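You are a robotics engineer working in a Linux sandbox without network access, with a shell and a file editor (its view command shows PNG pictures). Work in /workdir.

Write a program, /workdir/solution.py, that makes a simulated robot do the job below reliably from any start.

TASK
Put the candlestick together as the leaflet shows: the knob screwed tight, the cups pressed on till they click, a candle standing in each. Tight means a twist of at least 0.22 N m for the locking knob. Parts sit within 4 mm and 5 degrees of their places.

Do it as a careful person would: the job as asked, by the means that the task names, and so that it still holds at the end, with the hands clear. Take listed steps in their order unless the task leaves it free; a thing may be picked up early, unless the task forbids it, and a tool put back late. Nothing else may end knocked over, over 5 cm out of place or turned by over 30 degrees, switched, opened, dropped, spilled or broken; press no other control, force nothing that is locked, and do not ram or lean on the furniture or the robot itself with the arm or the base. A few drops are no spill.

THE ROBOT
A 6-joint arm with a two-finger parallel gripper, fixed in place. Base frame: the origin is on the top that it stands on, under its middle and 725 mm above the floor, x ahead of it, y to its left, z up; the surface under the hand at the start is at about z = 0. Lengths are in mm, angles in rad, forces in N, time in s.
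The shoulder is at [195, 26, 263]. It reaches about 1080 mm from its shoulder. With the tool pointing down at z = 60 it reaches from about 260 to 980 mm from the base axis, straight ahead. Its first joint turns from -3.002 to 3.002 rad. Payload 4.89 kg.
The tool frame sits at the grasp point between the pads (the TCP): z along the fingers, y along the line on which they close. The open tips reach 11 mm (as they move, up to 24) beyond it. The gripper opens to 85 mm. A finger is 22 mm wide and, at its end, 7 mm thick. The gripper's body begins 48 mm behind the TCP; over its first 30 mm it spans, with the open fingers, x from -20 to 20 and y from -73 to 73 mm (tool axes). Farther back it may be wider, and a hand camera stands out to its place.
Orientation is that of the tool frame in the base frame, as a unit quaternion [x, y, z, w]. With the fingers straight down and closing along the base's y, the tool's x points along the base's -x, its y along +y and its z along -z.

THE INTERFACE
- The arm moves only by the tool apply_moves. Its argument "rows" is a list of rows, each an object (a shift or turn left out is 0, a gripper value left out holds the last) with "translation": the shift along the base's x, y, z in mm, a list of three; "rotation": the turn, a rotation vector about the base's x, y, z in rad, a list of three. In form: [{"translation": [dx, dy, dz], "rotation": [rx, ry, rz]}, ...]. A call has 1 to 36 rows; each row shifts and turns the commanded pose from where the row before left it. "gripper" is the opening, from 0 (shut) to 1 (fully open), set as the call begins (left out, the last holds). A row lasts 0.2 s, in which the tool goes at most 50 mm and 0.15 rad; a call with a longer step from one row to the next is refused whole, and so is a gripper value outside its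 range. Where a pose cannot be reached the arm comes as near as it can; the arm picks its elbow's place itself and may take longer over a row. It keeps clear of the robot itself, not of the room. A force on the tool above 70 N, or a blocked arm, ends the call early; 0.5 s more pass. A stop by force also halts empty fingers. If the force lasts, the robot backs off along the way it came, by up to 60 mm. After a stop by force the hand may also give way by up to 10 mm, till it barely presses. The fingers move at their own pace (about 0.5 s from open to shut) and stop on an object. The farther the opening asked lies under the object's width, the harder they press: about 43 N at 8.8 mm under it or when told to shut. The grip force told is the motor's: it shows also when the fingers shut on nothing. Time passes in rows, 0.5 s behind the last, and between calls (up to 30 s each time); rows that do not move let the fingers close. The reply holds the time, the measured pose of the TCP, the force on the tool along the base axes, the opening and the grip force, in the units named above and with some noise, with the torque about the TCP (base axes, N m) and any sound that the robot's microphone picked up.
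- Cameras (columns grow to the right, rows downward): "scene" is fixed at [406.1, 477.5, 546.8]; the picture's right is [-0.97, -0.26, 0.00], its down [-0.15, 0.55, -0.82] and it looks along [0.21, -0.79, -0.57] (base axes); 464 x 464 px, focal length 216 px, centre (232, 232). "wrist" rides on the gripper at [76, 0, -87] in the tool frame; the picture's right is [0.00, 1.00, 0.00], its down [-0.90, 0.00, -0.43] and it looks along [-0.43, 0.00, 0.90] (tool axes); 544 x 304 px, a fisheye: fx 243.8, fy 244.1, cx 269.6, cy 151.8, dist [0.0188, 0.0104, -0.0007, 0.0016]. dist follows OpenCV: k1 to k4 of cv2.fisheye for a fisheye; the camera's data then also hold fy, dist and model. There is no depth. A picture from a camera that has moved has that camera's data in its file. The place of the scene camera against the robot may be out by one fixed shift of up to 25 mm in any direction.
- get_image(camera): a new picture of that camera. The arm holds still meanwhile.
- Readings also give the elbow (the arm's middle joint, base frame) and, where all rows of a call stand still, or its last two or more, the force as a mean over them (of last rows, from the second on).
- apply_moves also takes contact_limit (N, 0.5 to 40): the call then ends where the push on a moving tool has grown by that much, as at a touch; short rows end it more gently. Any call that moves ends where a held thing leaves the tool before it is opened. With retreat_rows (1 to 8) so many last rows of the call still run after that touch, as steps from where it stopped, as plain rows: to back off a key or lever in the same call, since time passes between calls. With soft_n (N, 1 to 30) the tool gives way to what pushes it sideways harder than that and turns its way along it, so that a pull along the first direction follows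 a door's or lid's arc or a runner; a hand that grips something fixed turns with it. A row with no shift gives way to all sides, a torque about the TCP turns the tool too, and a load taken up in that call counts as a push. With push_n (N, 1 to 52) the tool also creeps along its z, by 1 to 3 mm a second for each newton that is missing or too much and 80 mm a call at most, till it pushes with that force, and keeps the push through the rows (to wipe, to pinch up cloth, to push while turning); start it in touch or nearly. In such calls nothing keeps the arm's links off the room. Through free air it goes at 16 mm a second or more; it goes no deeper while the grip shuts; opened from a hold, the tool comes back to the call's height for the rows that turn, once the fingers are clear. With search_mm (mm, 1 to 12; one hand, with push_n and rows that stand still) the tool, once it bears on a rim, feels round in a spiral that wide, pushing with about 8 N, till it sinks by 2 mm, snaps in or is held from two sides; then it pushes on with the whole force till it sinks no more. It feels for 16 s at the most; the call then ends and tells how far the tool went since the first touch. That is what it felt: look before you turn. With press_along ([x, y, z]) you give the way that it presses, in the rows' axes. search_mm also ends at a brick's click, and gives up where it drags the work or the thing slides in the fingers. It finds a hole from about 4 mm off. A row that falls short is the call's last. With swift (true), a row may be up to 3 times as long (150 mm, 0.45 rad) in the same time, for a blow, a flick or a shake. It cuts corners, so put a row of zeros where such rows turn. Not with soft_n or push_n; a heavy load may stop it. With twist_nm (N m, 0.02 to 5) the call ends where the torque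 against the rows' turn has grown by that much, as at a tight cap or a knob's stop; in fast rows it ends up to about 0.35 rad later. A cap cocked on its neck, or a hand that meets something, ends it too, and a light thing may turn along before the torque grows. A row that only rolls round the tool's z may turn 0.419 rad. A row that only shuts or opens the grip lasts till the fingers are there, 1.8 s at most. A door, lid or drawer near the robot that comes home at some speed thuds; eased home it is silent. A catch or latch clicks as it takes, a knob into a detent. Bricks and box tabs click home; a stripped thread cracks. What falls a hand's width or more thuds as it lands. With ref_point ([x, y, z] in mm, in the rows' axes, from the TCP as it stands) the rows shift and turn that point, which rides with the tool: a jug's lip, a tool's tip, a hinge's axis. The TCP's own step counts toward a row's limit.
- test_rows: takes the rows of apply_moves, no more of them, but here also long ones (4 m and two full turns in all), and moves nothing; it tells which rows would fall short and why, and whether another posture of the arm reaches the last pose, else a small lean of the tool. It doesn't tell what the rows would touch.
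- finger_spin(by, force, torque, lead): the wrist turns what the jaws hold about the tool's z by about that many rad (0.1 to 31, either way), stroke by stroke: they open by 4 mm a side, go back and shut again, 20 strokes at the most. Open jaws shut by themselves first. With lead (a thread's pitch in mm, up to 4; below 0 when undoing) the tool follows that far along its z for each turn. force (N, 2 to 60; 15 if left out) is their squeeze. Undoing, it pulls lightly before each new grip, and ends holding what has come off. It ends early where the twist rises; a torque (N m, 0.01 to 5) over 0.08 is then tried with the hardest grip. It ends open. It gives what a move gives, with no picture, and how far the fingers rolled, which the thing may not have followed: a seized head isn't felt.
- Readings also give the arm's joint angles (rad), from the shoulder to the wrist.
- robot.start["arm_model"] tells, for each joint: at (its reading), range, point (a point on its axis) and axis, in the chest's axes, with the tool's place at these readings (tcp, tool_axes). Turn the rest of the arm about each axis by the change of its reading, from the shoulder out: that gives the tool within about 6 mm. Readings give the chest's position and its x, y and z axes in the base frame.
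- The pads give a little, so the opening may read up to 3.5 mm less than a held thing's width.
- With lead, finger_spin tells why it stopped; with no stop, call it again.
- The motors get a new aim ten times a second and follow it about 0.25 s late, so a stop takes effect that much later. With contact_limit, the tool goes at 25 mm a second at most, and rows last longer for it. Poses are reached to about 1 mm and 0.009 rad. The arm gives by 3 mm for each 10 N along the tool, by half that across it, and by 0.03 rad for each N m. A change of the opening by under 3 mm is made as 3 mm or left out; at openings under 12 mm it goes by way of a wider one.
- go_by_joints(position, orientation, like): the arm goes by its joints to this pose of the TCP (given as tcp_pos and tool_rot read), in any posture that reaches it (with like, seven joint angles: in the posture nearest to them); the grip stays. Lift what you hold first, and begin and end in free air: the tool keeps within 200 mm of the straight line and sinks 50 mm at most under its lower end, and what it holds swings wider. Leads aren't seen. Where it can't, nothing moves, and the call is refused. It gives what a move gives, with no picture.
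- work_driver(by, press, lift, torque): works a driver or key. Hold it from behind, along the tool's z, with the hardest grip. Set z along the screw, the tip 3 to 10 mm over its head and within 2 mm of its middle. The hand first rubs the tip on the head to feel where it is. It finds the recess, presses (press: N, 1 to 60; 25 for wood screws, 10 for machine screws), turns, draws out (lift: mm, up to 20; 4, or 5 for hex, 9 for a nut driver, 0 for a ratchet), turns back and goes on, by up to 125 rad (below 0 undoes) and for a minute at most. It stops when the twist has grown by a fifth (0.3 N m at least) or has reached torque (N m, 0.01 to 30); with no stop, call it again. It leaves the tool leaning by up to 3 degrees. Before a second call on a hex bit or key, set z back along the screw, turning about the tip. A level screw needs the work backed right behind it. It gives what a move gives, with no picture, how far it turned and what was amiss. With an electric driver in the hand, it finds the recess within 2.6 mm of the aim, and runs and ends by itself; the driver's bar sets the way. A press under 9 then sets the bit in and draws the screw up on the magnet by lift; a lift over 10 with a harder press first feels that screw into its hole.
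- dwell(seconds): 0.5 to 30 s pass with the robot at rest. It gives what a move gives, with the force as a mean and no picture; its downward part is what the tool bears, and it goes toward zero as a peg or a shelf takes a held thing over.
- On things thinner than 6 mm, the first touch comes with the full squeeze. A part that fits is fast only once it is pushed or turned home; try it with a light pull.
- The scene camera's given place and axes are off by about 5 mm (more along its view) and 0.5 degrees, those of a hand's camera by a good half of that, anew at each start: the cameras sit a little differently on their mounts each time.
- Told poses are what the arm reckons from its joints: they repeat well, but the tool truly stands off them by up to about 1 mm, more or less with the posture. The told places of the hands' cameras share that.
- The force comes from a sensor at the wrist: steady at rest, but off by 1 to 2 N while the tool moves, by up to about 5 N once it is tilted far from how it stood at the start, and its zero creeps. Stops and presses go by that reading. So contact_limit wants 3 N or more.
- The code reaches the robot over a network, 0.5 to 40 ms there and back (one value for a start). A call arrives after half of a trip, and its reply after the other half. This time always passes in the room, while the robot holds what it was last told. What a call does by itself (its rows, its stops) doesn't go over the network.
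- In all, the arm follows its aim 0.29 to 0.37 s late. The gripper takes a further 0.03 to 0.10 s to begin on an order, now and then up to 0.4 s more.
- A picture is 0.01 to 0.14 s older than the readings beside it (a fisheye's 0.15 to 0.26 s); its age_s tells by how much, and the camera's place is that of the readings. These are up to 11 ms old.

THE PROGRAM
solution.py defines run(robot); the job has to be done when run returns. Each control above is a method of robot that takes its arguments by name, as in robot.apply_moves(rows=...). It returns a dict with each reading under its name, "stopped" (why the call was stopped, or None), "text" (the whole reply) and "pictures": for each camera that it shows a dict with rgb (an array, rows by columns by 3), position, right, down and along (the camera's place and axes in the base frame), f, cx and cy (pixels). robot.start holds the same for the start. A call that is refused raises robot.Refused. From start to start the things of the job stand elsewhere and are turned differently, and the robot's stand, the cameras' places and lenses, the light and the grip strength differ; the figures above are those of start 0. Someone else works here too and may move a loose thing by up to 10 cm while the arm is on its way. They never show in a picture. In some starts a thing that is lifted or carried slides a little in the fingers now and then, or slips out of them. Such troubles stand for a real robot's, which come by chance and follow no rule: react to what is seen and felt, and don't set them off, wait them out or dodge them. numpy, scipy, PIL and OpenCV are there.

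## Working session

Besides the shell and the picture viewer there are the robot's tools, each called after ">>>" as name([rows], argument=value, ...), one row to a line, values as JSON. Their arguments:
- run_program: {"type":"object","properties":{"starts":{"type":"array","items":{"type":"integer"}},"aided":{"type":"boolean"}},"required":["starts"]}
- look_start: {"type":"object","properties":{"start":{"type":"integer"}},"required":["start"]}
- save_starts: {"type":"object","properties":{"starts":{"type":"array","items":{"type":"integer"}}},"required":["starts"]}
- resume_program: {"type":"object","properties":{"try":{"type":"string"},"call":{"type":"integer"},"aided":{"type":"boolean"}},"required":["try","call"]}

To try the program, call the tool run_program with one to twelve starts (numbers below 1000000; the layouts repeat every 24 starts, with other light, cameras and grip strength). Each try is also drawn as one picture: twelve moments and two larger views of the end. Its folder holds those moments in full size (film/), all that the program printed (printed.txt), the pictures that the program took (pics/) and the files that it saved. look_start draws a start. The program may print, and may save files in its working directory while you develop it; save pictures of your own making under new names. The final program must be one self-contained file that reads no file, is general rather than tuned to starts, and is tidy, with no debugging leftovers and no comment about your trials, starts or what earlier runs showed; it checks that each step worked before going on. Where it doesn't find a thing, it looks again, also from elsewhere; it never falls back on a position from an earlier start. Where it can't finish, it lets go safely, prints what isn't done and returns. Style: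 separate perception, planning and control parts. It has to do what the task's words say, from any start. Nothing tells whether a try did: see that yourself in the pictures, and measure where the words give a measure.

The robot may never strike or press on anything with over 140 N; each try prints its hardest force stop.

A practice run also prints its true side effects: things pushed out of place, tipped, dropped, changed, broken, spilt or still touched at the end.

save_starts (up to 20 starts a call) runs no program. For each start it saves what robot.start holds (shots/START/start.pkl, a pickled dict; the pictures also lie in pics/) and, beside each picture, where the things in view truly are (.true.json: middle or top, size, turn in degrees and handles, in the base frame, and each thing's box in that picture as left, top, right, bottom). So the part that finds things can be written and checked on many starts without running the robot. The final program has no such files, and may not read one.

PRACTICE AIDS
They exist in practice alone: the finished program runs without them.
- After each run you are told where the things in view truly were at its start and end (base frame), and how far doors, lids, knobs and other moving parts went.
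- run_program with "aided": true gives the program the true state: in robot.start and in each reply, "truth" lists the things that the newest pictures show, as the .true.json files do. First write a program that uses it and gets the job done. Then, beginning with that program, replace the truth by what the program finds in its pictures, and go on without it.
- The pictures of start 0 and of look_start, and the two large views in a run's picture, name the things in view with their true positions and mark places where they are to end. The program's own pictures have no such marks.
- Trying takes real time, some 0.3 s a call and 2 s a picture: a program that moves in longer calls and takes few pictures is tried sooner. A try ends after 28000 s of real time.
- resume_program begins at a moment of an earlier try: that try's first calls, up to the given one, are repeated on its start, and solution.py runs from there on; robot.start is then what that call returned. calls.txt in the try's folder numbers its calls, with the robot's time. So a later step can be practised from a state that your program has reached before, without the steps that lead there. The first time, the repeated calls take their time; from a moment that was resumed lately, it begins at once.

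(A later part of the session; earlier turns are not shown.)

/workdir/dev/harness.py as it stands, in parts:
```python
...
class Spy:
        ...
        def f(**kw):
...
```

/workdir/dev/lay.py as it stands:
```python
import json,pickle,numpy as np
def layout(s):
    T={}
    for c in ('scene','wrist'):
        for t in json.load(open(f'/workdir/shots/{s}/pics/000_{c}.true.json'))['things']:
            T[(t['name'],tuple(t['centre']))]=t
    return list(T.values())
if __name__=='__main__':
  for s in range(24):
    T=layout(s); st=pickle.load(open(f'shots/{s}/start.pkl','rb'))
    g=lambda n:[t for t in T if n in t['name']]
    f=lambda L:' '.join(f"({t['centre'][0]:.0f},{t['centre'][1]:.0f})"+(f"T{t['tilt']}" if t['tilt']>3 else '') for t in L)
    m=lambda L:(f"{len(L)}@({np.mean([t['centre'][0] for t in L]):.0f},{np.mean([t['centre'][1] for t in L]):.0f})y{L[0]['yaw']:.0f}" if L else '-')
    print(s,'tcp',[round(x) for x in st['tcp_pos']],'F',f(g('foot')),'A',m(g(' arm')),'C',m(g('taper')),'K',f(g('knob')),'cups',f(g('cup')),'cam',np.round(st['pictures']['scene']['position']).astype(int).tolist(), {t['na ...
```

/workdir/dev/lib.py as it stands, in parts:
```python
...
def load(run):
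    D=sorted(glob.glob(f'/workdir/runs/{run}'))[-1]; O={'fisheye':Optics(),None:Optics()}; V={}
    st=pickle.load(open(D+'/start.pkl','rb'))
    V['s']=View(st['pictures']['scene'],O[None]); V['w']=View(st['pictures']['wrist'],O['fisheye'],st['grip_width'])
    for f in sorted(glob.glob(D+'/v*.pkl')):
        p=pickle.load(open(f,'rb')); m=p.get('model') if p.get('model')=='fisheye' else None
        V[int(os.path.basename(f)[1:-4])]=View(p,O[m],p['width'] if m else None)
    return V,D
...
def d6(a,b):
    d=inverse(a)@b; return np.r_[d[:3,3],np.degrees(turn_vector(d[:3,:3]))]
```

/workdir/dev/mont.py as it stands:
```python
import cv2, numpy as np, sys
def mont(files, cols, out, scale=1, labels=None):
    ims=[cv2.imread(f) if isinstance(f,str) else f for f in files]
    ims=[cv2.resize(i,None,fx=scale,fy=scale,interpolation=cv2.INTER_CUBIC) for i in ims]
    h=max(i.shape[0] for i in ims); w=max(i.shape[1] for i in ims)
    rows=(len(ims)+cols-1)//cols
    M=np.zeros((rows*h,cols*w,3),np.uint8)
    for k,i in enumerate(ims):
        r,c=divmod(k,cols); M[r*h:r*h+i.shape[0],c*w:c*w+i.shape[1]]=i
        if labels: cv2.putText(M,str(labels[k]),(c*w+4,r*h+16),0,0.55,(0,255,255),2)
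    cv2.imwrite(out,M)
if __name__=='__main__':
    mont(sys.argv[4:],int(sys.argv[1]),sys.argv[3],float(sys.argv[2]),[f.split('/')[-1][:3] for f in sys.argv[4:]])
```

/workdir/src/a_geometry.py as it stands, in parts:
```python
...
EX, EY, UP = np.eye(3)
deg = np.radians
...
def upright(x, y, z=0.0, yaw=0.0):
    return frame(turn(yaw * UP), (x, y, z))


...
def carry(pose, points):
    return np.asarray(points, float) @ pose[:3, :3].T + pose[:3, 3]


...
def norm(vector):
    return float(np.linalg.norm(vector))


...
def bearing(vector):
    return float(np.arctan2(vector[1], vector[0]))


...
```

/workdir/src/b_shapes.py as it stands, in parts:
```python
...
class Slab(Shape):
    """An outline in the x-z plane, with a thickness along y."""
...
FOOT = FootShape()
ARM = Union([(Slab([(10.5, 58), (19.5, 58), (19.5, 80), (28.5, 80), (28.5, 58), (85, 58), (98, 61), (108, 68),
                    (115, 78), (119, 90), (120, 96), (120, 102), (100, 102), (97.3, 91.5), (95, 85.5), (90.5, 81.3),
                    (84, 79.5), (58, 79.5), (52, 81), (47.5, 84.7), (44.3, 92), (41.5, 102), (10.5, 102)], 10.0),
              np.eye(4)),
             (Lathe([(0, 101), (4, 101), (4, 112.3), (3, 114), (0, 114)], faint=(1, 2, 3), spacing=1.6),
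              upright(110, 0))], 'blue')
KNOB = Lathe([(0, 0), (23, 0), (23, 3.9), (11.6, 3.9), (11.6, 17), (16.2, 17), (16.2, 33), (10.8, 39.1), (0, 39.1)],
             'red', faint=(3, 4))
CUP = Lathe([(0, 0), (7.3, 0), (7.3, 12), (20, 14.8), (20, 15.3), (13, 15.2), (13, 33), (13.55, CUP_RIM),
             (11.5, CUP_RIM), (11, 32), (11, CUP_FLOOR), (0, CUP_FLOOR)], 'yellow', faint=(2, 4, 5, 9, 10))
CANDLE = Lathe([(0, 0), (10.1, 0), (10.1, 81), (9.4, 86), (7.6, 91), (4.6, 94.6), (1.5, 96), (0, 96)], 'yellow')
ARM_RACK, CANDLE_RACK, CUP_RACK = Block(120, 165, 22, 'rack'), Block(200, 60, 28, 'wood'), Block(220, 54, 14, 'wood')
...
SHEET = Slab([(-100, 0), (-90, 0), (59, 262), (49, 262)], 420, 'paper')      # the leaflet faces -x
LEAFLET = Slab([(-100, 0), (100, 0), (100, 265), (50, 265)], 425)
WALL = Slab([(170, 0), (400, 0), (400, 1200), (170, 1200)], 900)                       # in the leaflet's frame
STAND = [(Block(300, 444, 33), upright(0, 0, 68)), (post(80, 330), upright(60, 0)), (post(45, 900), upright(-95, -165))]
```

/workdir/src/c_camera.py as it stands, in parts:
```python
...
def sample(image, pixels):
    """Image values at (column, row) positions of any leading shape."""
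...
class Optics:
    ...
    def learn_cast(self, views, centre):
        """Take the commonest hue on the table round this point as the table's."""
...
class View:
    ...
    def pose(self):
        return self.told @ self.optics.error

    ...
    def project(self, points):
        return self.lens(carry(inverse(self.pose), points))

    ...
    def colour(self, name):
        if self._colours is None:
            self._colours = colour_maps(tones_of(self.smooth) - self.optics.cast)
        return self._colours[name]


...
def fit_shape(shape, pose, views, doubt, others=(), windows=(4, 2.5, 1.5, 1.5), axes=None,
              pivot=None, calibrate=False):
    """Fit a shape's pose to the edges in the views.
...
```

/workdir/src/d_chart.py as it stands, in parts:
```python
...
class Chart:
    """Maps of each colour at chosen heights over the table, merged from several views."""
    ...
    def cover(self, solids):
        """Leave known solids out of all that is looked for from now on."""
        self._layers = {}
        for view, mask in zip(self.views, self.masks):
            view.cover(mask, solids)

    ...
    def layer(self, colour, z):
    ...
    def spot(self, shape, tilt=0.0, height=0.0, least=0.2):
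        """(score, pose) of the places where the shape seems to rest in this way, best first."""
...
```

>>> run_program(starts=[0,3,5,6,8,12,20,22], aided=true)

```text
start 0: the program ran to its end; ended at 48 s after 27 calls; force stops 0; side effects: none; picture: runs/012_start0/film.png
truly, at the start (base frame, mm): candlestick foot middle [384.0, -146.0, 57.0], turned 83.0 degrees; candlestick arm middle [282.0, 136.0, 40.0], turned 55.0 degrees; taper candle middle [624.0, -105.0, 54.0], turned -22.0 degrees; candlestick arm middle [316.0, 112.0, 40.0], turned 55.0 degrees; taper candle middle [670.0, -124.0, 54.0], turned -22.0 degrees; candlestick arm middle [351.0, 88.0, 40.0], turned 55.0 degrees; taper candle middle [717.0, -143.0, 54.0], turned -22.0 degrees; candlestick arm middle [385.0, 63.0, 40.0], turned 55.0 degrees; taper candle middle [763.0, -162.0, 54.0], turned -22.0 degrees; candle cup middle [618.0, -3.0, 18.0], turned 161.0 degrees; candle cup middle [562.0, -307.0, 18.0], turned -136.0 degrees; candle cup middle [786.0, -326.0, 18.0], turned -59.0 degrees; candle cup middle [614.0, -366.0, 18.0], turned 138.0 degrees; locking knob middle [473.0, -273.0, 20.0], turned 139.0 degrees
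truly, at the end (base frame, mm): candlestick foot middle [384.0, -146.0, 57.0], turned 83.0 degrees; candlestick arm middle [282.0, 136.0, 40.0], turned 55.0 degrees; taper candle middle [624.0, -105.0, 54.0], turned -22.0 degrees; candlestick arm middle [316.0, 112.0, 40.0], turned 55.0 degrees; taper candle middle [670.0, -124.0, 54.0], turned -22.0 degrees; candlestick arm middle [351.0, 88.0, 40.0], turned 55.0 degrees; taper candle middle [717.0, -143.0, 54.0], turned -22.0 degrees; candlestick arm middle [385.0, 63.0, 40.0], turned 55.0 degrees; taper candle middle [763.0, -162.0, 54.0], turned -22.0 degrees; candle cup middle [618.0, -3.0, 18.0], turned 161.0 degrees; candle cup middle [562.0, -307.0, 18.0], turned -136.0 degrees; candle cup middle [614.0, -366.0, 18.0], turned 138.0 degrees; locking knob middle [473.0, -273.0, 20.0], turned 139.0 degrees; leaflet middle [654.0, 185.0, 133.0], turned -44.0 degrees; candle holder middle [694.0, -134.0, 14.0], turned -22.0 degrees; cup holder middle [654.0, -279.0, 12.0], turned -45.0 degrees

start 3: the program ran to its end; ended at 46 s after 27 calls; force stops 0; side effects: none; picture: runs/012_start3/film.png
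truly, at the start (base frame, mm): candlestick foot middle [361.0, -387.0, 57.0], turned 145.0 degrees; candlestick arm middle [343.0, -82.0, 40.0], turned 2.0 degrees; taper candle middle [349.0, -573.0, 54.0], turned -71.0 degrees; candlestick arm middle [344.0, -124.0, 40.0], turned 2.0 degrees; taper candle middle [365.0, -620.0, 54.0], turned -71.0 degrees; candlestick arm middle [345.0, -166.0, 40.0], turned 2.0 degrees; taper candle middle [381.0, -667.0, 54.0], turned -71.0 degrees; candlestick arm middle [346.0, -208.0, 40.0], turned 2.0 degrees; taper candle middle [397.0, -714.0, 54.0], turned -71.0 degrees; candle cup middle [171.0, -676.0, 18.0], turned -10.0 degrees; candle cup middle [241.0, -690.0, 32.0], turned 129.0 degrees; candle cup middle [181.0, -519.0, 18.0], turned 54.0 degrees; candle cup middle [180.0, -772.0, 18.0], turned -136.0 degrees; locking knob middle [202.0, -351.0, 20.0], turned 40.0 degrees; cup holder middle [262.0, -656.0, 12.0], turned -93.0 degrees; candle holder middle [373.0, -643.0, 14.0], turned -71.0 degrees
truly, at the end (base frame, mm): candlestick foot middle [361.0, -387.0, 57.0], turned 145.0 degrees; candlestick arm middle [343.0, -82.0, 40.0], turned 2.0 degrees; taper candle middle [349.0, -573.0, 54.0], turned -71.0 degrees; candlestick arm middle [344.0, -124.0, 40.0], turned 2.0 degrees; taper candle middle [365.0, -620.0, 54.0], turned -71.0 degrees; candlestick arm middle [345.0, -166.0, 40.0], turned 2.0 degrees; taper candle middle [381.0, -667.0, 54.0], turned -71.0 degrees; candlestick arm middle [346.0, -208.0, 40.0], turned 2.0 degrees; taper candle middle [397.0, -714.0, 54.0], turned -71.0 degrees; candle cup middle [171.0, -676.0, 18.0], turned -10.0 degrees; candle cup middle [241.0, -690.0, 32.0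], turned 129.0 degrees; candle cup middle [181.0, -519.0, 18.0], turned 54.0 degrees; candle cup middle [180.0, -772.0, 18.0], turned -136.0 degrees; locking knob middle [202.0, -351.0, 20.0], turned 40.0 degrees; cup holder middle [262.0, -656.0, 12.0], turned -93.0 degrees; candle holder middle [373.0, -643.0, 14.0], turned -71.0 degrees

start 5: the program ran to its end; ended at 61 s after 31 calls; force stops 0; side effects: none; picture: runs/012_start5/film.png
truly, at the start (base frame, mm): candlestick foot middle [292.0, -449.0, 57.0], turned 4.0 degrees; candlestick arm middle [300.0, -131.0, 40.0], turned -6.0 degrees; taper candle middle [379.0, -581.0, 54.0], turned -92.0 degrees; candlestick arm middle [295.0, -173.0, 40.0], turned -6.0 degrees; taper candle middle [377.0, -631.0, 54.0], turned -92.0 degrees; candlestick arm middle [291.0, -214.0, 40.0], turned -6.0 degrees; taper candle middle [376.0, -681.0, 54.0], turned -92.0 degrees; candlestick arm middle [287.0, -256.0, 40.0], turned -6.0 degrees; taper candle middle [375.0, -731.0, 54.0], turned -92.0 degrees; candle cup middle [272.0, -765.0, 18.0], turned 21.0 degrees; candle cup middle [98.0, -570.0, 18.0], turned 159.0 degrees; candle cup middle [118.0, -468.0, 18.0], turned 109.0 degrees; candle cup middle [189.0, -821.0, 17.0], turned 64.0 degrees; locking knob middle [330.0, -5.0, 20.0], turned 84.0 degrees; cup holder middle [233.0, -692.0, 12.0], turned -97.0 degrees; candle holder middle [377.0, -656.0, 14.0], turned -92.0 degrees
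truly, at the end (base frame, mm): candlestick foot middle [292.0, -449.0, 57.0], turned 4.0 degrees; candlestick arm middle [300.0, -131.0, 40.0], turned -6.0 degrees; taper candle middle [379.0, -581.0, 54.0], turned -92.0 degrees; candlestick arm middle [295.0, -173.0, 40.0], turned -6.0 degrees; taper candle middle [377.0, -631.0, 54.0], turned -92.0 degrees; candlestick arm middle [291.0, -214.0, 40.0], turned -6.0 degrees; taper candle middle [376.0, -681.0, 54.0], turned -92.0 degrees; candlestick arm middle [287.0, -256.0, 40.0], turned -6.0 degrees; taper candle middle [375.0, -731.0, 54.0], turned -92.0 degrees; candle cup middle [272.0, -765.0, 18.0], turned 21.0 degrees; candle cup middle [98.0, -570.0, 18.0], turned 159.0 degrees; candle cup middle [118.0, -468.0, 18.0], turned 109.0 degrees; candle cup middle [189.0, -821.0, 17.0], turned 64.0 degrees; locking knob middle [330.0, -5.0, 20.0], turned 84.0 degrees; cup holder middle [233.0, -692.0, 12.0], turned -97.0 degrees; candle holder middle [377.0, -656.0, 14.0], turned -92.0 degrees

start 6: the program ran to its end; ended at 53 s after 31 calls; force stops 0; side effects: none; picture: runs/012_start6/film.png
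truly, at the start (base frame, mm): candlestick foot middle [599.0, 138.0, 57.0], turned 34.0 degrees; candlestick arm middle [759.0, 376.0, 40.0], turned -12.0 degrees; taper candle middle [479.0, -63.0, 54.0], turned -147.0 degrees; candlestick arm middle [750.0, 335.0, 40.0], turned -12.0 degrees; taper candle middle [437.0, -90.0, 54.0], turned -147.0 degrees; candlestick arm middle [741.0, 294.0, 40.0], turned -12.0 degrees; taper candle middle [395.0, -117.0, 54.0], turned -147.0 degrees; candlestick arm middle [732.0, 253.0, 40.0], turned -12.0 degrees; taper candle middle [353.0, -144.0, 54.0], turned -147.0 degrees; candle cup middle [317.0, 71.0, 18.0], turned 27.0 degrees; candle cup middle [236.0, -143.0, 18.0], turned 104.0 degrees; candle cup middle [430.0, 117.0, 18.0], turned 43.0 degrees; candle cup middle [432.0, -240.0, 18.0], turned 20.0 degrees; locking knob middle [477.0, 236.0, 20.0], turned 166.0 degrees; candle holder middle [416.0, -104.0, 14.0], turned -147.0 degrees; leaflet middle [729.0, -86.0, 133.0], turned -124.0 degrees
truly, at the end (base frame, mm): candlestick foot middle [599.0, 138.0, 57.0], turned 34.0 degrees; candlestick arm middle [759.0, 376.0, 40.0], turned -12.0 degrees; taper candle middle [479.0, -63.0, 54.0], turned -147.0 degrees; candlestick arm middle [750.0, 335.0, 40.0], turned -12.0 degrees; taper candle middle [437.0, -90.0, 54.0], turned -147.0 degrees; candlestick arm middle [741.0, 294.0, 40.0], turned -12.0 degrees; taper candle middle [395.0, -117.0, 54.0], turned -147.0 degrees; candlestick arm middle [732.0, 253.0, 40.0], turned -12.0 degrees; taper candle middle [353.0, -144.0, 54.0], turned -147.0 degrees; candle cup middle [317.0, 71.0, 18.0], turned 27.0 degrees; candle cup middle [236.0, -143.0, 18.0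], turned 104.0 degrees; candle cup middle [430.0, 117.0, 18.0], turned 43.0 degrees; candle cup middle [432.0, -240.0, 18.0], turned 20.0 degrees; locking knob middle [477.0, 236.0, 20.0], turned 166.0 degrees; cup holder middle [328.0, -4.0, 12.0], turned -147.0 degrees; candle holder middle [416.0, -104.0, 14.0], turned -147.0 degrees

start 8: the program ran to its end; ended at 40 s after 27 calls; force stops 0; side effects: none; picture: runs/012_start8/film.png
truly, at the start (base frame, mm): candlestick foot middle [606.0, -289.0, 57.0], turned -91.0 degrees; candlestick arm middle [859.0, -292.0, 40.0], turned -116.0 degrees; taper candle middle [433.0, -393.0, 54.0], turned 163.0 degrees; candlestick arm middle [821.0, -274.0, 40.0], turned -116.0 degrees; taper candle middle [385.0, -379.0, 54.0], turned 163.0 degrees; candlestick arm middle [783.0, -256.0, 40.0], turned -116.0 degrees; taper candle middle [337.0, -364.0, 54.0], turned 163.0 degrees; candlestick arm middle [745.0, -238.0, 40.0], turned -116.0 degrees; taper candle middle [289.0, -349.0, 54.0], turned 163.0 degrees; candle cup middle [460.0, -181.0, 18.0], turned -150.0 degrees; candle cup middle [138.0, -258.0, 18.0], turned 72.0 degrees; candle cup middle [540.0, -410.0, 18.0], turned 61.0 degrees; candle cup middle [536.0, -156.0, 18.0], turned -73.0 degrees; locking knob middle [449.0, -97.0, 20.0], turned -125.0 degrees; cup holder middle [290.0, -215.0, 12.0], turned 180.0 degrees; arm holder middle [802.0, -265.0, 11.0], turned 154.0 degrees
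truly, at the end (base frame, mm): candlestick foot middle [606.0, -289.0, 57.0], turned -91.0 degrees; candlestick arm middle [859.0, -292.0, 40.0], turned -116.0 degrees; taper candle middle [433.0, -393.0, 54.0], turned 163.0 degrees; candlestick arm middle [821.0, -274.0, 40.0], turned -116.0 degrees; taper candle middle [385.0, -379.0, 54.0], turned 163.0 degrees; candlestick arm middle [783.0, -256.0, 40.0], turned -116.0 degrees; taper candle middle [337.0, -364.0, 54.0], turned 163.0 degrees; candlestick arm middle [745.0, -238.0, 40.0], turned -116.0 degrees; taper candle middle [289.0, -349.0, 54.0], turned 163.0 degrees; candle cup middle [460.0, -181.0, 18.0], turned -150.0 degrees; candle cup middle [138.0, -258.0, 18.0], turned 72.0 degrees; candle cup middle [540.0, -410.0, 18.0], turned 61.0 degrees; candle cup middle [536.0, -156.0, 18.0], turned -73.0 degrees; locking knob middle [449.0, -97.0, 20.0], turned -125.0 degrees; cup holder middle [290.0, -215.0, 12.0], turned 180.0 degrees; candle holder middle [361.0, -371.0, 14.0], turned 163.0 degrees

start 12: the program ran to its end; ended at 42 s after 27 calls; force stops 0; side effects: none; picture: runs/012_start12/film.png
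truly, at the start (base frame, mm): candlestick foot middle [197.0, -582.0, 57.0], turned 67.0 degrees; candlestick arm middle [212.0, -873.0, 40.0], turned 166.0 degrees; taper candle middle [170.0, -372.0, 54.0], turned 82.0 degrees; candlestick arm middle [222.0, -832.0, 40.0], turned 166.0 degrees; taper candle middle [177.0, -323.0, 54.0], turned 82.0 degrees; candlestick arm middle [232.0, -791.0, 40.0], turned 166.0 degrees; taper candle middle [184.0, -273.0, 54.0], turned 82.0 degrees; candlestick arm middle [242.0, -750.0, 40.0], turned 166.0 degrees; taper candle middle [191.0, -224.0, 54.0], turned 82.0 degrees; candle cup middle [366.0, -264.0, 18.0], turned 2.0 degrees; candle cup middle [82.0, -242.0, 18.0], turned 120.0 degrees; candle cup middle [188.0, -135.0, 18.0], turned 171.0 degrees; candle cup middle [346.0, -387.0, 18.0], turned -90.0 degrees; locking knob middle [351.0, -464.0, 20.0], turned 73.0 degrees; cup holder middle [286.0, -306.0, 12.0], turned 97.0 degrees; candle holder middle [181.0, -298.0, 14.0], turned 82.0 degrees
truly, at the end (base frame, mm): candlestick foot middle [197.0, -582.0, 57.0], turned 67.0 degrees; candlestick arm middle [212.0, -873.0, 40.0], turned 166.0 degrees; taper candle middle [170.0, -372.0, 54.0], turned 82.0 degrees; candlestick arm middle [222.0, -832.0, 40.0], turned 166.0 degrees; taper candle middle [177.0, -323.0, 54.0], turned 82.0 degrees; candlestick arm middle [232.0, -791.0, 40.0], turned 166.0 degrees; taper candle middle [184.0, -273.0, 54.0], turned 82.0 degrees; candlestick arm middle [242.0, -750.0, 40.0], turned 166.0 degrees; taper candle middle [191.0, -224.0, 54.0], turned 82.0 degrees; candle cup middle [366.0, -264.0, 18.0], turned 2.0 degrees; candle cup middle [82.0, -242.0, 18.0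], turned 120.0 degrees; candle cup middle [188.0, -135.0, 18.0], turned 171.0 degrees; candle cup middle [346.0, -387.0, 18.0], turned -90.0 degrees; locking knob middle [351.0, -464.0, 20.0], turned 73.0 degrees; cup holder middle [286.0, -306.0, 12.0], turned 97.0 degrees; candle holder middle [181.0, -298.0, 14.0], turned 82.0 degrees

start 20: the program ran to its end; ended at 42 s after 27 calls; force stops 0; side effects: none; picture: runs/012_start20/film.png
truly, at the start (base frame, mm): candlestick foot middle [605.0, -97.0, 57.0], turned 108.0 degrees; candlestick arm middle [873.0, -203.0, 40.0], turned -102.0 degrees; taper candle middle [386.0, -375.0, 54.0], turned 163.0 degrees; candlestick arm middle [832.0, -195.0, 40.0], turned -102.0 degrees; taper candle middle [338.0, -361.0, 54.0], turned 163.0 degrees; candlestick arm middle [791.0, -186.0, 40.0], turned -102.0 degrees; taper candle middle [290.0, -346.0, 54.0], turned 163.0 degrees; candlestick arm middle [750.0, -178.0, 40.0], turned -102.0 degrees; taper candle middle [243.0, -332.0, 54.0], turned 163.0 degrees; candle cup middle [146.0, -361.0, 18.0], turned -136.0 degrees; candle cup middle [525.0, -303.0, 18.0], turned -78.0 degrees; candle cup middle [145.0, -277.0, 18.0], turned 70.0 degrees; candle cup middle [462.0, -297.0, 18.0], turned -120.0 degrees; locking knob middle [539.0, -233.0, 20.0], turned -105.0 degrees; leaflet middle [540.0, -553.0, 133.0], turned 175.0 degrees; candle holder middle [314.0, -353.0, 14.0], turned 163.0 degrees
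truly, at the end (base frame, mm): candlestick foot middle [605.0, -97.0, 57.0], turned 108.0 degrees; candlestick arm middle [873.0, -203.0, 40.0], turned -102.0 degrees; taper candle middle [386.0, -375.0, 54.0], turned 163.0 degrees; candlestick arm middle [832.0, -195.0, 40.0], turned -102.0 degrees; taper candle middle [338.0, -361.0, 54.0], turned 163.0 degrees; candlestick arm middle [791.0, -186.0, 40.0], turned -102.0 degrees; taper candle middle [290.0, -346.0, 54.0], turned 163.0 degrees; candlestick arm middle [750.0, -178.0, 40.0], turned -102.0 degrees; taper candle middle [243.0, -332.0, 54.0], turned 163.0 degrees; candle cup middle [146.0, -361.0, 18.0], turned -136.0 degrees; candle cup middle [525.0, -303.0, 18.0], turned -78.0 degrees; candle cup middle [145.0, -277.0, 18.0], turned 70.0 degrees; candle cup middle [462.0, -297.0, 18.0], turned -120.0 degrees; locking knob middle [539.0, -233.0, 20.0], turned -105.0 degrees; leaflet middle [540.0, -553.0, 133.0], turned 175.0 degrees; candle holder middle [314.0, -353.0, 14.0], turned 163.0 degrees

start 22: the program ran to its end; ended at 41 s after 27 calls; force stops 0; side effects: none; picture: runs/012_start22/film.png
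truly, at the start (base frame, mm): candlestick foot middle [617.0, -121.0, 57.0], turned -19.0 degrees; candlestick arm middle [873.0, -371.0, 40.0], turned -93.0 degrees; taper candle middle [358.0, -404.0, 54.0], turned 164.0 degrees; candlestick arm middle [831.0, -368.0, 40.0], turned -93.0 degrees; taper candle middle [310.0, -391.0, 54.0], turned 164.0 degrees; candlestick arm middle [789.0, -366.0, 40.0], turned -93.0 degrees; taper candle middle [262.0, -377.0, 54.0], turned 164.0 degrees; candlestick arm middle [747.0, -364.0, 40.0], turned -93.0 degrees; taper candle middle [214.0, -364.0, 54.0], turned 164.0 degrees; candle cup middle [439.0, -357.0, 18.0], turned -141.0 degrees; candle cup middle [119.0, -261.0, 18.0], turned 88.0 degrees; candle cup middle [299.0, -119.0, 18.0], turned 155.0 degrees; candle cup middle [372.0, -157.0, 18.0], turned 15.0 degrees; locking knob middle [577.0, -363.0, 20.0], turned -3.0 degrees; candle holder middle [286.0, -384.0, 14.0], turned 164.0 degrees; cup holder middle [290.0, -215.0, 12.0], turned 180.0 degrees
truly, at the end (base frame, mm): candlestick foot middle [617.0, -121.0, 57.0], turned -19.0 degrees; candlestick arm middle [873.0, -371.0, 40.0], turned -93.0 degrees; taper candle middle [358.0, -404.0, 54.0], turned 164.0 degrees; candlestick arm middle [831.0, -368.0, 40.0], turned -93.0 degrees; taper candle middle [310.0, -391.0, 54.0], turned 164.0 degrees; candlestick arm middle [789.0, -366.0, 40.0], turned -93.0 degrees; taper candle middle [262.0, -377.0, 54.0], turned 164.0 degrees; candlestick arm middle [747.0, -364.0, 40.0], turned -93.0 degrees; taper candle middle [214.0, -364.0, 54.0], turned 164.0 degrees; candle cup middle [439.0, -357.0, 18.0], turned -141.0 degrees; candle cup middle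 [119.0, -261.0, 18.0], turned 88.0 degrees; candle cup middle [299.0, -119.0, 18.0], turned 155.0 degrees; candle cup middle [372.0, -157.0, 18.0], turned 15.0 degrees; locking knob middle [577.0, -363.0, 20.0], turned -3.0 degrees; cup holder middle [290.0, -215.0, 12.0], turned 180.0 degrees; candle holder middle [286.0, -384.0, 14.0], turned 164.0 degrees
```

```bash
cd /workdir; python - <<'E'
b=open('src/b_shapes.py').read()
import re
b=re.sub(r"SHEET = .*\n","",b)
b=b.replace("LEAFLET = Slab([(-100, 0), (100, 0), (100, 265), (50, 265)], 425)","LEAFLET = Slab([(-98, 0), (100, 0), (100, 265), (52, 265)], 420)       # the sheet faces -x")
b=b.replace("(170, 1200)], 900)                       # in","(170, 1200)], 900)        # in")
open('src/b_shapes.py','w').write(b)
E
cat >> src/d_chart.py <<'E'
def find_leaflet(chart):
    """The pose in which the leaflet's sheet covers the most paper and its margin the least, or None."""
    foot, top = np.array([-97.0, 0, 0]), np.array([53.0, 0, 262])
    steps = np.r_[-0.07, np.linspace(0.05, 0.95, 6), 1.07]
    across, up = (a.reshape(-1, 1) for a in np.meshgrid(steps, steps))
    points = foot + up * (top - foot) + (across - 0.5) * 420 * EY
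    points[up[:, 0] < 0] = points[up[:, 0] < 0] * [1, 1, 0] - 10 * EX
    inner = ((np.abs(across - 0.5) < 0.5) & (np.abs(up - 0.5) < 0.5))[:, 0]
    papers = [cv2.morphologyEx(view.colour('paper'), cv2.MORPH_CLOSE, np.ones((5, 5))) for view in chart.views]

    def scores(places):
        cosine, sine = np.cos(places[:, 2:]), np.sin(places[:, 2:])
        world = np.dstack([places[:, :1] + cosine * points[:, 0] - sine * points[:, 1],
                           places[:, 1:2] + sine * points[:, 0] + cosine * points[:, 1], 0 * sine + points[:, 2]])
        total = 0.0
        for view, mask, paper in zip(chart.views, chart.masks, papers):
            values = sample(np.dstack([(paper - 0.3) * mask, paper * mask]), view.project(world))
            total = total + values[:, inner, 0].mean(1) - 0.6 * values[:, ~inner, 1].mean(1)
        return total

    random = np.random.default_rng(0)
    odds = chart.layer('paper', 128).ravel().astype(float) + 1e-9
    cells = random.choice(odds.size, 4000, p=odds / odds.sum())
    places = np.c_[chart.X.ravel()[cells], chart.Y.ravel()[cells], random.uniform(-np.pi, np.pi, len(cells))]
    for spread in (60, 40, 25, 15, 8, 4):
        best = places[np.argsort(-scores(places))[:spread]]
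        places = np.vstack([best, np.repeat(best, 900 // spread, axis=0)])
        places[spread:] += random.normal(0, spread, (len(places) - spread, 3)) * [1, 1, 0.004]
    x, y, yaw = places[scores(places).argmax()]
    return upright(x, y, 0, yaw) if scores(places).max() > 0.15 else None


E
cat > dev/t6.py <<'E'
from lib import *
def middle(shape,p): return carry(p,shape.middle)
for run in sys.argv[1:]:
    V,D=load(run); T=pickle.load(open(D+'/truth.pkl','rb')); st=pickle.load(open(D+'/start.pkl','rb'))
    W=[V[k] for k in (2,4,7,9,11)]; t0=time.time()
    W[0].optics.learn_cast(W[:2],st['tcp_pos']); V['s'].optics.learn_cast([V['s']],st['tcp_pos']); print(run,W[0].optics.cast,V['s'].optics.cast)
    def show(name,shape,n=3,**k):
            t0=time.time(); L=ch.spot(shape,least=0.08,**k); out=[]
            for s,p in L[:n]:
                m=middle(shape,p); c=[t for t in T if t['name']==name]
                e=min(c,key=lambda t:norm(m[:2]-t['centre'][:2])) if c else None
                out.append(f"{s:.2f}"+(f" e{norm(m[:2]-e['centre'][:2]):.0f}" if e else '')+(f"/{(np.degrees(bearing(p[:3,0]))-e['yaw']+90)%180-90:.0f}" if e and shape.period else ''))
            print(f'  {name[-6:]}:',' | '.join(out),end=''); return L
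    ch=Chart([V['s'],V['w'],V[2],V[4]],STAND); t0=time.time(); leaf=find_leaflet(ch); c=[t for t in T if t['name']=='leaflet']
    print('  leaflet',round(time.time()-t0,1),leaf is not None and (d6(upright(*c[0]['centre'][:2],0,deg(c[0]['yaw']+90)),leaf)[[0,1,5]] if c else leaf[:2,3]),end='')
    ch.cover([(LEAFLET,leaf)]); L=show('candlestick foot',FOOT.plate,2); show('taper candle',CANDLE,2,height=6); show('candlestick arm',ARM,2,height=12); print()
    p=L[0][1]; t0=time.time()
    F=[fit_shape(FOOT,upright(*p[:2,3],0,deg(y)),[V[13]],[10,10,0,0,0,.2],windows=(12,8,5,3,2)) for y in range(0,90,15)]; f=max(F,key=lambda f:f.share)
    g=fit_shape(FOOT,f.pose,[V[13],V[15],V[17]],[5,5,1,0,0,.1],windows=(8,6,4,3,2,1.5,1.5),calibrate=True); e=[t for t in T if 'foot' in t['name']][0]
    print('  foot',[round(f.share,2) for f in F],round(g.share,2),g.pose[:3,3]-[*e['centre'][:2],0],round((np.degrees(bearing(g.pose[:3,0]))-e['yaw']+45)%90-45,1),W[0].optics.error[:3,3],round(time.time()-t0,1))
    pickle.dump((W[0].optics.error,W[0].optics.cast,g.pose,leaf),open(D+'/cal.pkl','wb'))
    ch=Chart(W+[V[13],V[15],V[17]],STAND+[(LEAFLET,leaf),(FOOT,g.pose)])
    L=show('taper candle',CANDLE,6,height=6); show('candlestick arm',ARM,6,height=12); print()
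    show('locking knob',KNOB,2); show('cup holder',CUP_RACK,2)
    ch.cover([(CANDLE,p) for s,p in L[:4]]); show('candle cup',CUP,6); print()
E
cd dev; (python t6.py 011_start1 011_start4 011_start10 012_start0 012_start3 012_start5 > /tmp/o1 &  python t6.py 012_start6 012_start8 012_start12 012_start20 012_start22 > /tmp/o2; wait); cat /tmp/o1 /tmp/o2
```

```text
011_start1 [0.06 0.12 0.  ] [0.06 0.14 0.  ]
  leaflet 0.4 [2.56 2.39 1.04]  k foot: 0.39 e4 | 0.17 e666  candle: 0.55 e189 | 0.52 e3  ck arm: 0.31 e43/89 | 0.30 e45/89
  foot [0.49, 0.28, 0.88, 0.88, 0.33, 0.44] 0.96 [-0.16  0.29 -1.02] 0.5 [-0.08  1.01  2.57] 0.5
  candle: 0.69 e1 | 0.67 e1 | 0.67 e2 | 0.62 e1 | 0.38 e116 | 0.36 e239  ck arm: 0.54 e4/-1 | 0.48 e4/-6 | 0.45 e3/-1 | 0.45 e5/4 | 0.42 e37/-86 | 0.40 e39/-86
  g knob: 0.60 e4  holder: 0.92 e2/1 | 0.54 e636/51  le cup: 0.81 e4 | 0.72 e5 | 0.49 e4 | 0.47 e6
011_start4 [0.03 0.14 0.  ] [0.04 0.16 0.  ]
  leaflet 0.2 [12.46 -1.71  0.56]  k foot: 0.40 e0 | 0.14 e587  candle: 0.64 e8 | 0.63 e8  ck arm: 0.47 e6/-2 | 0.46 e4/-2
  foot [0.88, 0.9, 0.9, 0.47, 0.38, 0.4] 0.96 [ 0.21 -0.56 -0.55] 0.2 [-0.38  0.42 -1.33] 0.4
  candle: 0.66 e3 | 0.64 e3 | 0.57 e3 | 0.52 e3 | 0.30 e187 | 0.29 e79  ck arm: 0.50 e4/-2 | 0.49 e1/-2 | 0.49 e3/-2 | 0.48 e5/-2 | 0.29 e71/-7 | 0.29 e69/-7
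  g knob: 0.75 e1  holder: 0.93 e4/-2 | 0.49 e917/88  le cup: 0.70 e7 | 0.70 e9 | 0.70 e4 | 0.54 e5
011_start10 [0.06 0.14 0.  ] [0.03 0.11 0.  ]
  leaflet 0.2 [ -9.13 -18.89  -0.24]  k foot: 0.38 e5 | 0.18 e765  candle: 0.53 e6 | 0.48 e9  ck arm: 0.52 e12/2 | 0.47 e14/2
  foot [0.26, 0.38, 0.3, 0.27, 0.32, 0.28] 0.98 [ 0.49 -0.66 -0.38] 0.1 [ 2.44  1.86 -8.33] 0.4
  candle: 0.65 e1 | 0.55 e6 | 0.48 e3 | 0.46 e98 | 0.43 e4 | 0.40 e121  ck arm: 0.52 e2/2 | 0.51 e3/-3 | 0.50 e4/2 | 0.48 e3/-3 | 0.31 e67/-8 | 0.28 e40/-88
  g knob: 0.79 e2  holder: 0.92 e3/0 | 0.52 e130/-10  le cup: 0.86 e3 | 0.73 e6 | 0.55 e2 | 0.50 e92
012_start0 [0.03 0.1  0.  ] [0.02 0.12 0.  ]
  leaflet 0.2 [-8.71 -0.02  0.53]  k foot: 0.44 e6 | 0.17 e667  candle: 0.46 e10 | 0.44 e12  ck arm: 0.33 e6/0 | 0.30 e7/0
  foot [0.33, 0.33, 0.29, 0.34, 0.32, 0.47] 0.98 [-0.11  0.35 -0.27] -0.3 [-2.15  1.89 -4.47] 0.4
  candle: 0.55 e5 | 0.55 e4 | 0.53 e3 | 0.52 e1 | 0.31 e242 | 0.29 e163  ck arm: 0.55 e2/0 | 0.48 e2/0 | 0.47 e3/0 | 0.45 e2/0 | 0.31 e43/-85 | 0.29 e70/-10
  g knob: 0.83 e3  holder: 0.92 e1/0 | 0.49 e150/20  le cup: 0.75 e4 | 0.75 e6 | 0.63 e8 | 0.56 e3
012_start3 [0.08 0.14 0.  ] [0.04 0.12 0.  ]
  leaflet 0.2 [-7.47  7.8  -1.65]  k foot: 0.21 e745 | 0.21 e11  candle: 0.47 e9 | 0.45 e199  ck arm: 0.42 e2/-2 | 0.41 e44/88
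  foot [0.0, 0.0, 0.0, 0.0, 0.0, 0.0] 0.0 [-711.  222.    0.] 35.0 [0. 0. 0.] 0.0
  candle: 0.68 e2 | 0.56 e0 | 0.56 e4 | 0.54 e2 | 0.47 e139 | 0.33 e215  ck arm: 0.45 e4/-2 | 0.44 e4/-2 | 0.42 e1/-2 | 0.40 e39/88 | 0.40 e4/-2 | 0.38 e40/88
  g knob: 0.79 e2  holder: 0.79 e3/3 | 0.46 e926/-87  le cup: 0.84 e1 | 0.67 e7 | 0.65 e7 | 0.36 e6
012_start5 [-0.01  0.09  0.  ] [0.01 0.1  0.  ]
  leaflet 0.3 [-5.61  7.49  0.14]  k foot: 0.38 e3 | 0.16 e566  candle: 0.69 e282 | 0.65 e279  ck arm: 0.38 e3/6 | 0.35 e41/-89
  foot [0.97, 0.97, 0.47, 0.45, 0.44, 0.96] 0.98 [-0.06 -0.4  -0.49] 0.5 [-2.   -1.69  1.01] 0.4
  candle: 0.65 e1 | 0.57 e3 | 0.54 e1 | 0.53 e1 | 0.37 e274 | 0.34 e108  ck arm: 0.50 e3/1 | 0.44 e1/-4 | 0.43 e4/1 | 0.41 e3/-4 | 0.39 e45/-89 | 0.38 e46/-89
  g knob: 0.66 e5  holder: 0.92 e3/2 | 0.57 e146/2  le cup: 0.74 e5 | 0.73 e5 | 0.55 e3 | 0.48 e6
012_start6 [0.01 0.12 0.  ] [0.08 0.16 0.  ]
  leaflet 0.4 [15.96 11.56 -0.06]  k foot: 0.44 e3 | 0.16 e630  candle: 0.77 e2 | 0.75 e2  ck arm: 0.33 e4/2 | 0.31 e36/87
  foot [0.33, 0.3, 0.49, 0.51, 0.3, 0.3] 0.94 [ 0.18 -0.08 -1.13] -0.3 [-1.8   0.53 -4.6 ] 0.5
  candle: 0.75 e2 | 0.74 e2 | 0.72 e3 | 0.64 e7 | 0.36 e115 | 0.35 e108  ck arm: 0.53 e4/2 | 0.49 e0/-3 | 0.48 e1/-3 | 0.46 e1/-3 | 0.35 e63/22 | 0.30 e41/82
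  g knob: 0.81 e2  holder: 0.91 e3/2 | 0.54 e133/-3  le cup: 0.77 e5 | 0.77 e6 | 0.56 e3 | 0.40 e5
012_start8 [0.03 0.12 0.  ] [0.03 0.13 0.  ]
  leaflet 0.3 [ -5.98 -12.75  -0.53]  k foot: 0.37 e4 | 0.15 e716  candle: 0.75 e219 | 0.66 e257  ck arm: 0.45 e3/1 | 0.38 e43/-89
  foot [0.45, 0.43, 0.34, 0.32, 0.3, 0.44] 0.95 [ 1.23  1.23 -0.74] 0.4 [-1.02  2.05 -4.12] 0.4
  candle: 0.64 e2 | 0.63 e1 | 0.62 e4 | 0.58 e1 | 0.50 e102 | 0.29 e168  ck arm: 0.56 e2/1 | 0.48 e1/1 | 0.46 e3/-4 | 0.45 e2/1 | 0.32 e43/-89 | 0.32 e44/-89
  g knob: 0.81 e2  holder: 0.97 e0/0 | 0.61 e163/-15  le cup: 0.80 e5 | 0.74 e8 | 0.60 e1 | 0.57 e4
012_start12 [0.07 0.15 0.  ] [0.01 0.12 0.  ]
  leaflet 0.2 [ 1.47 -0.84  0.06]  k foot: 0.28 e11 | 0.13 e743  candle: 0.59 e6 | 0.56 e4  ck arm: 0.28 e22/-6 | 0.27 e9/34
  foot [0.38, 0.48, 0.47, 0.97, 0.97, 0.96] 0.57 [1.68 3.35 3.72] -0.2 [-1.07  2.76 -4.88] 0.4
  candle: 0.60 e7 | 0.59 e9 | 0.53 e6 | 0.52 e3 | 0.33 e89 | 0.28 e104  ck arm: 0.47 e2/-1 | 0.44 e2/-6 | 0.39 e3/-1 | 0.39 e4/-1 | 0.36 e39/-81 | 0.34 e33/-81
  g knob: 0.75 e6  holder: 0.86 e4/-2 | 0.44 e713/53  le cup: 0.82 e2 | 0.66 e4 | 0.57 e1 | 0.53 e2
012_start20 [0.09 0.15 0.  ] [0.05 0.13 0.  ]
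  leaflet 0.2 [11.94 24.57 -0.91]  k foot: 0.45 e12 | 0.21 e893  candle: 0.60 e3 | 0.60 e1  ck arm: 0.34 e15/-3 | 0.34 e14/-3
  foot [0.29, 0.48, 0.26, 0.23, 0.19, 0.22] 0.45 [ 8.18  1.88 -0.73] -0.2 [-3.35 -1.07  2.74] 0.4
  candle: 0.70 e5 | 0.68 e3 | 0.65 e7 | 0.65 e4 | 0.31 e89 | 0.24 e95  ck arm: 0.42 e4/-3 | 0.40 e6/-3 | 0.37 e6/-3 | 0.35 e37/-83 | 0.34 e39/-83 | 0.32 e7/2
  g knob: 0.69 e6  holder: 0.92 e10/0 | 0.55 e144/-15  le cup: 0.70 e10 | 0.65 e6 | 0.64 e4 | 0.58 e10
012_start22 [0.06 0.13 0.  ] [0.07 0.17 0.  ]
  leaflet 0.3 [ 11.   -14.71  -1.44]  k foot: 0.38 e8 | 0.09 e504  candle: 0.68 e4 | 0.64 e4  ck arm: 0.32 e7/-12 | 0.26 e32/-82
  foot [0.27, 0.2, 0.23, 0.28, 0.63, 0.27] 0.95 [-0.79  1.28  0.49] -0.4 [-1.97  3.05 -4.05] 0.4
  candle: 0.79 e4 | 0.78 e4 | 0.70 e5 | 0.66 e4 | 0.40 e126 | 0.32 e246  ck arm: 0.50 e2/3 | 0.47 e2/3 | 0.46 e1/3 | 0.45 e3/3 | 0.38 e38/88 | 0.35 e41/88
  g knob: 0.72 e4  holder: 0.95 e0/0 | 0.58 e165/-15  le cup: 0.81 e4 | 0.80 e1 | 0.74 e2 | 0.73 e1
```

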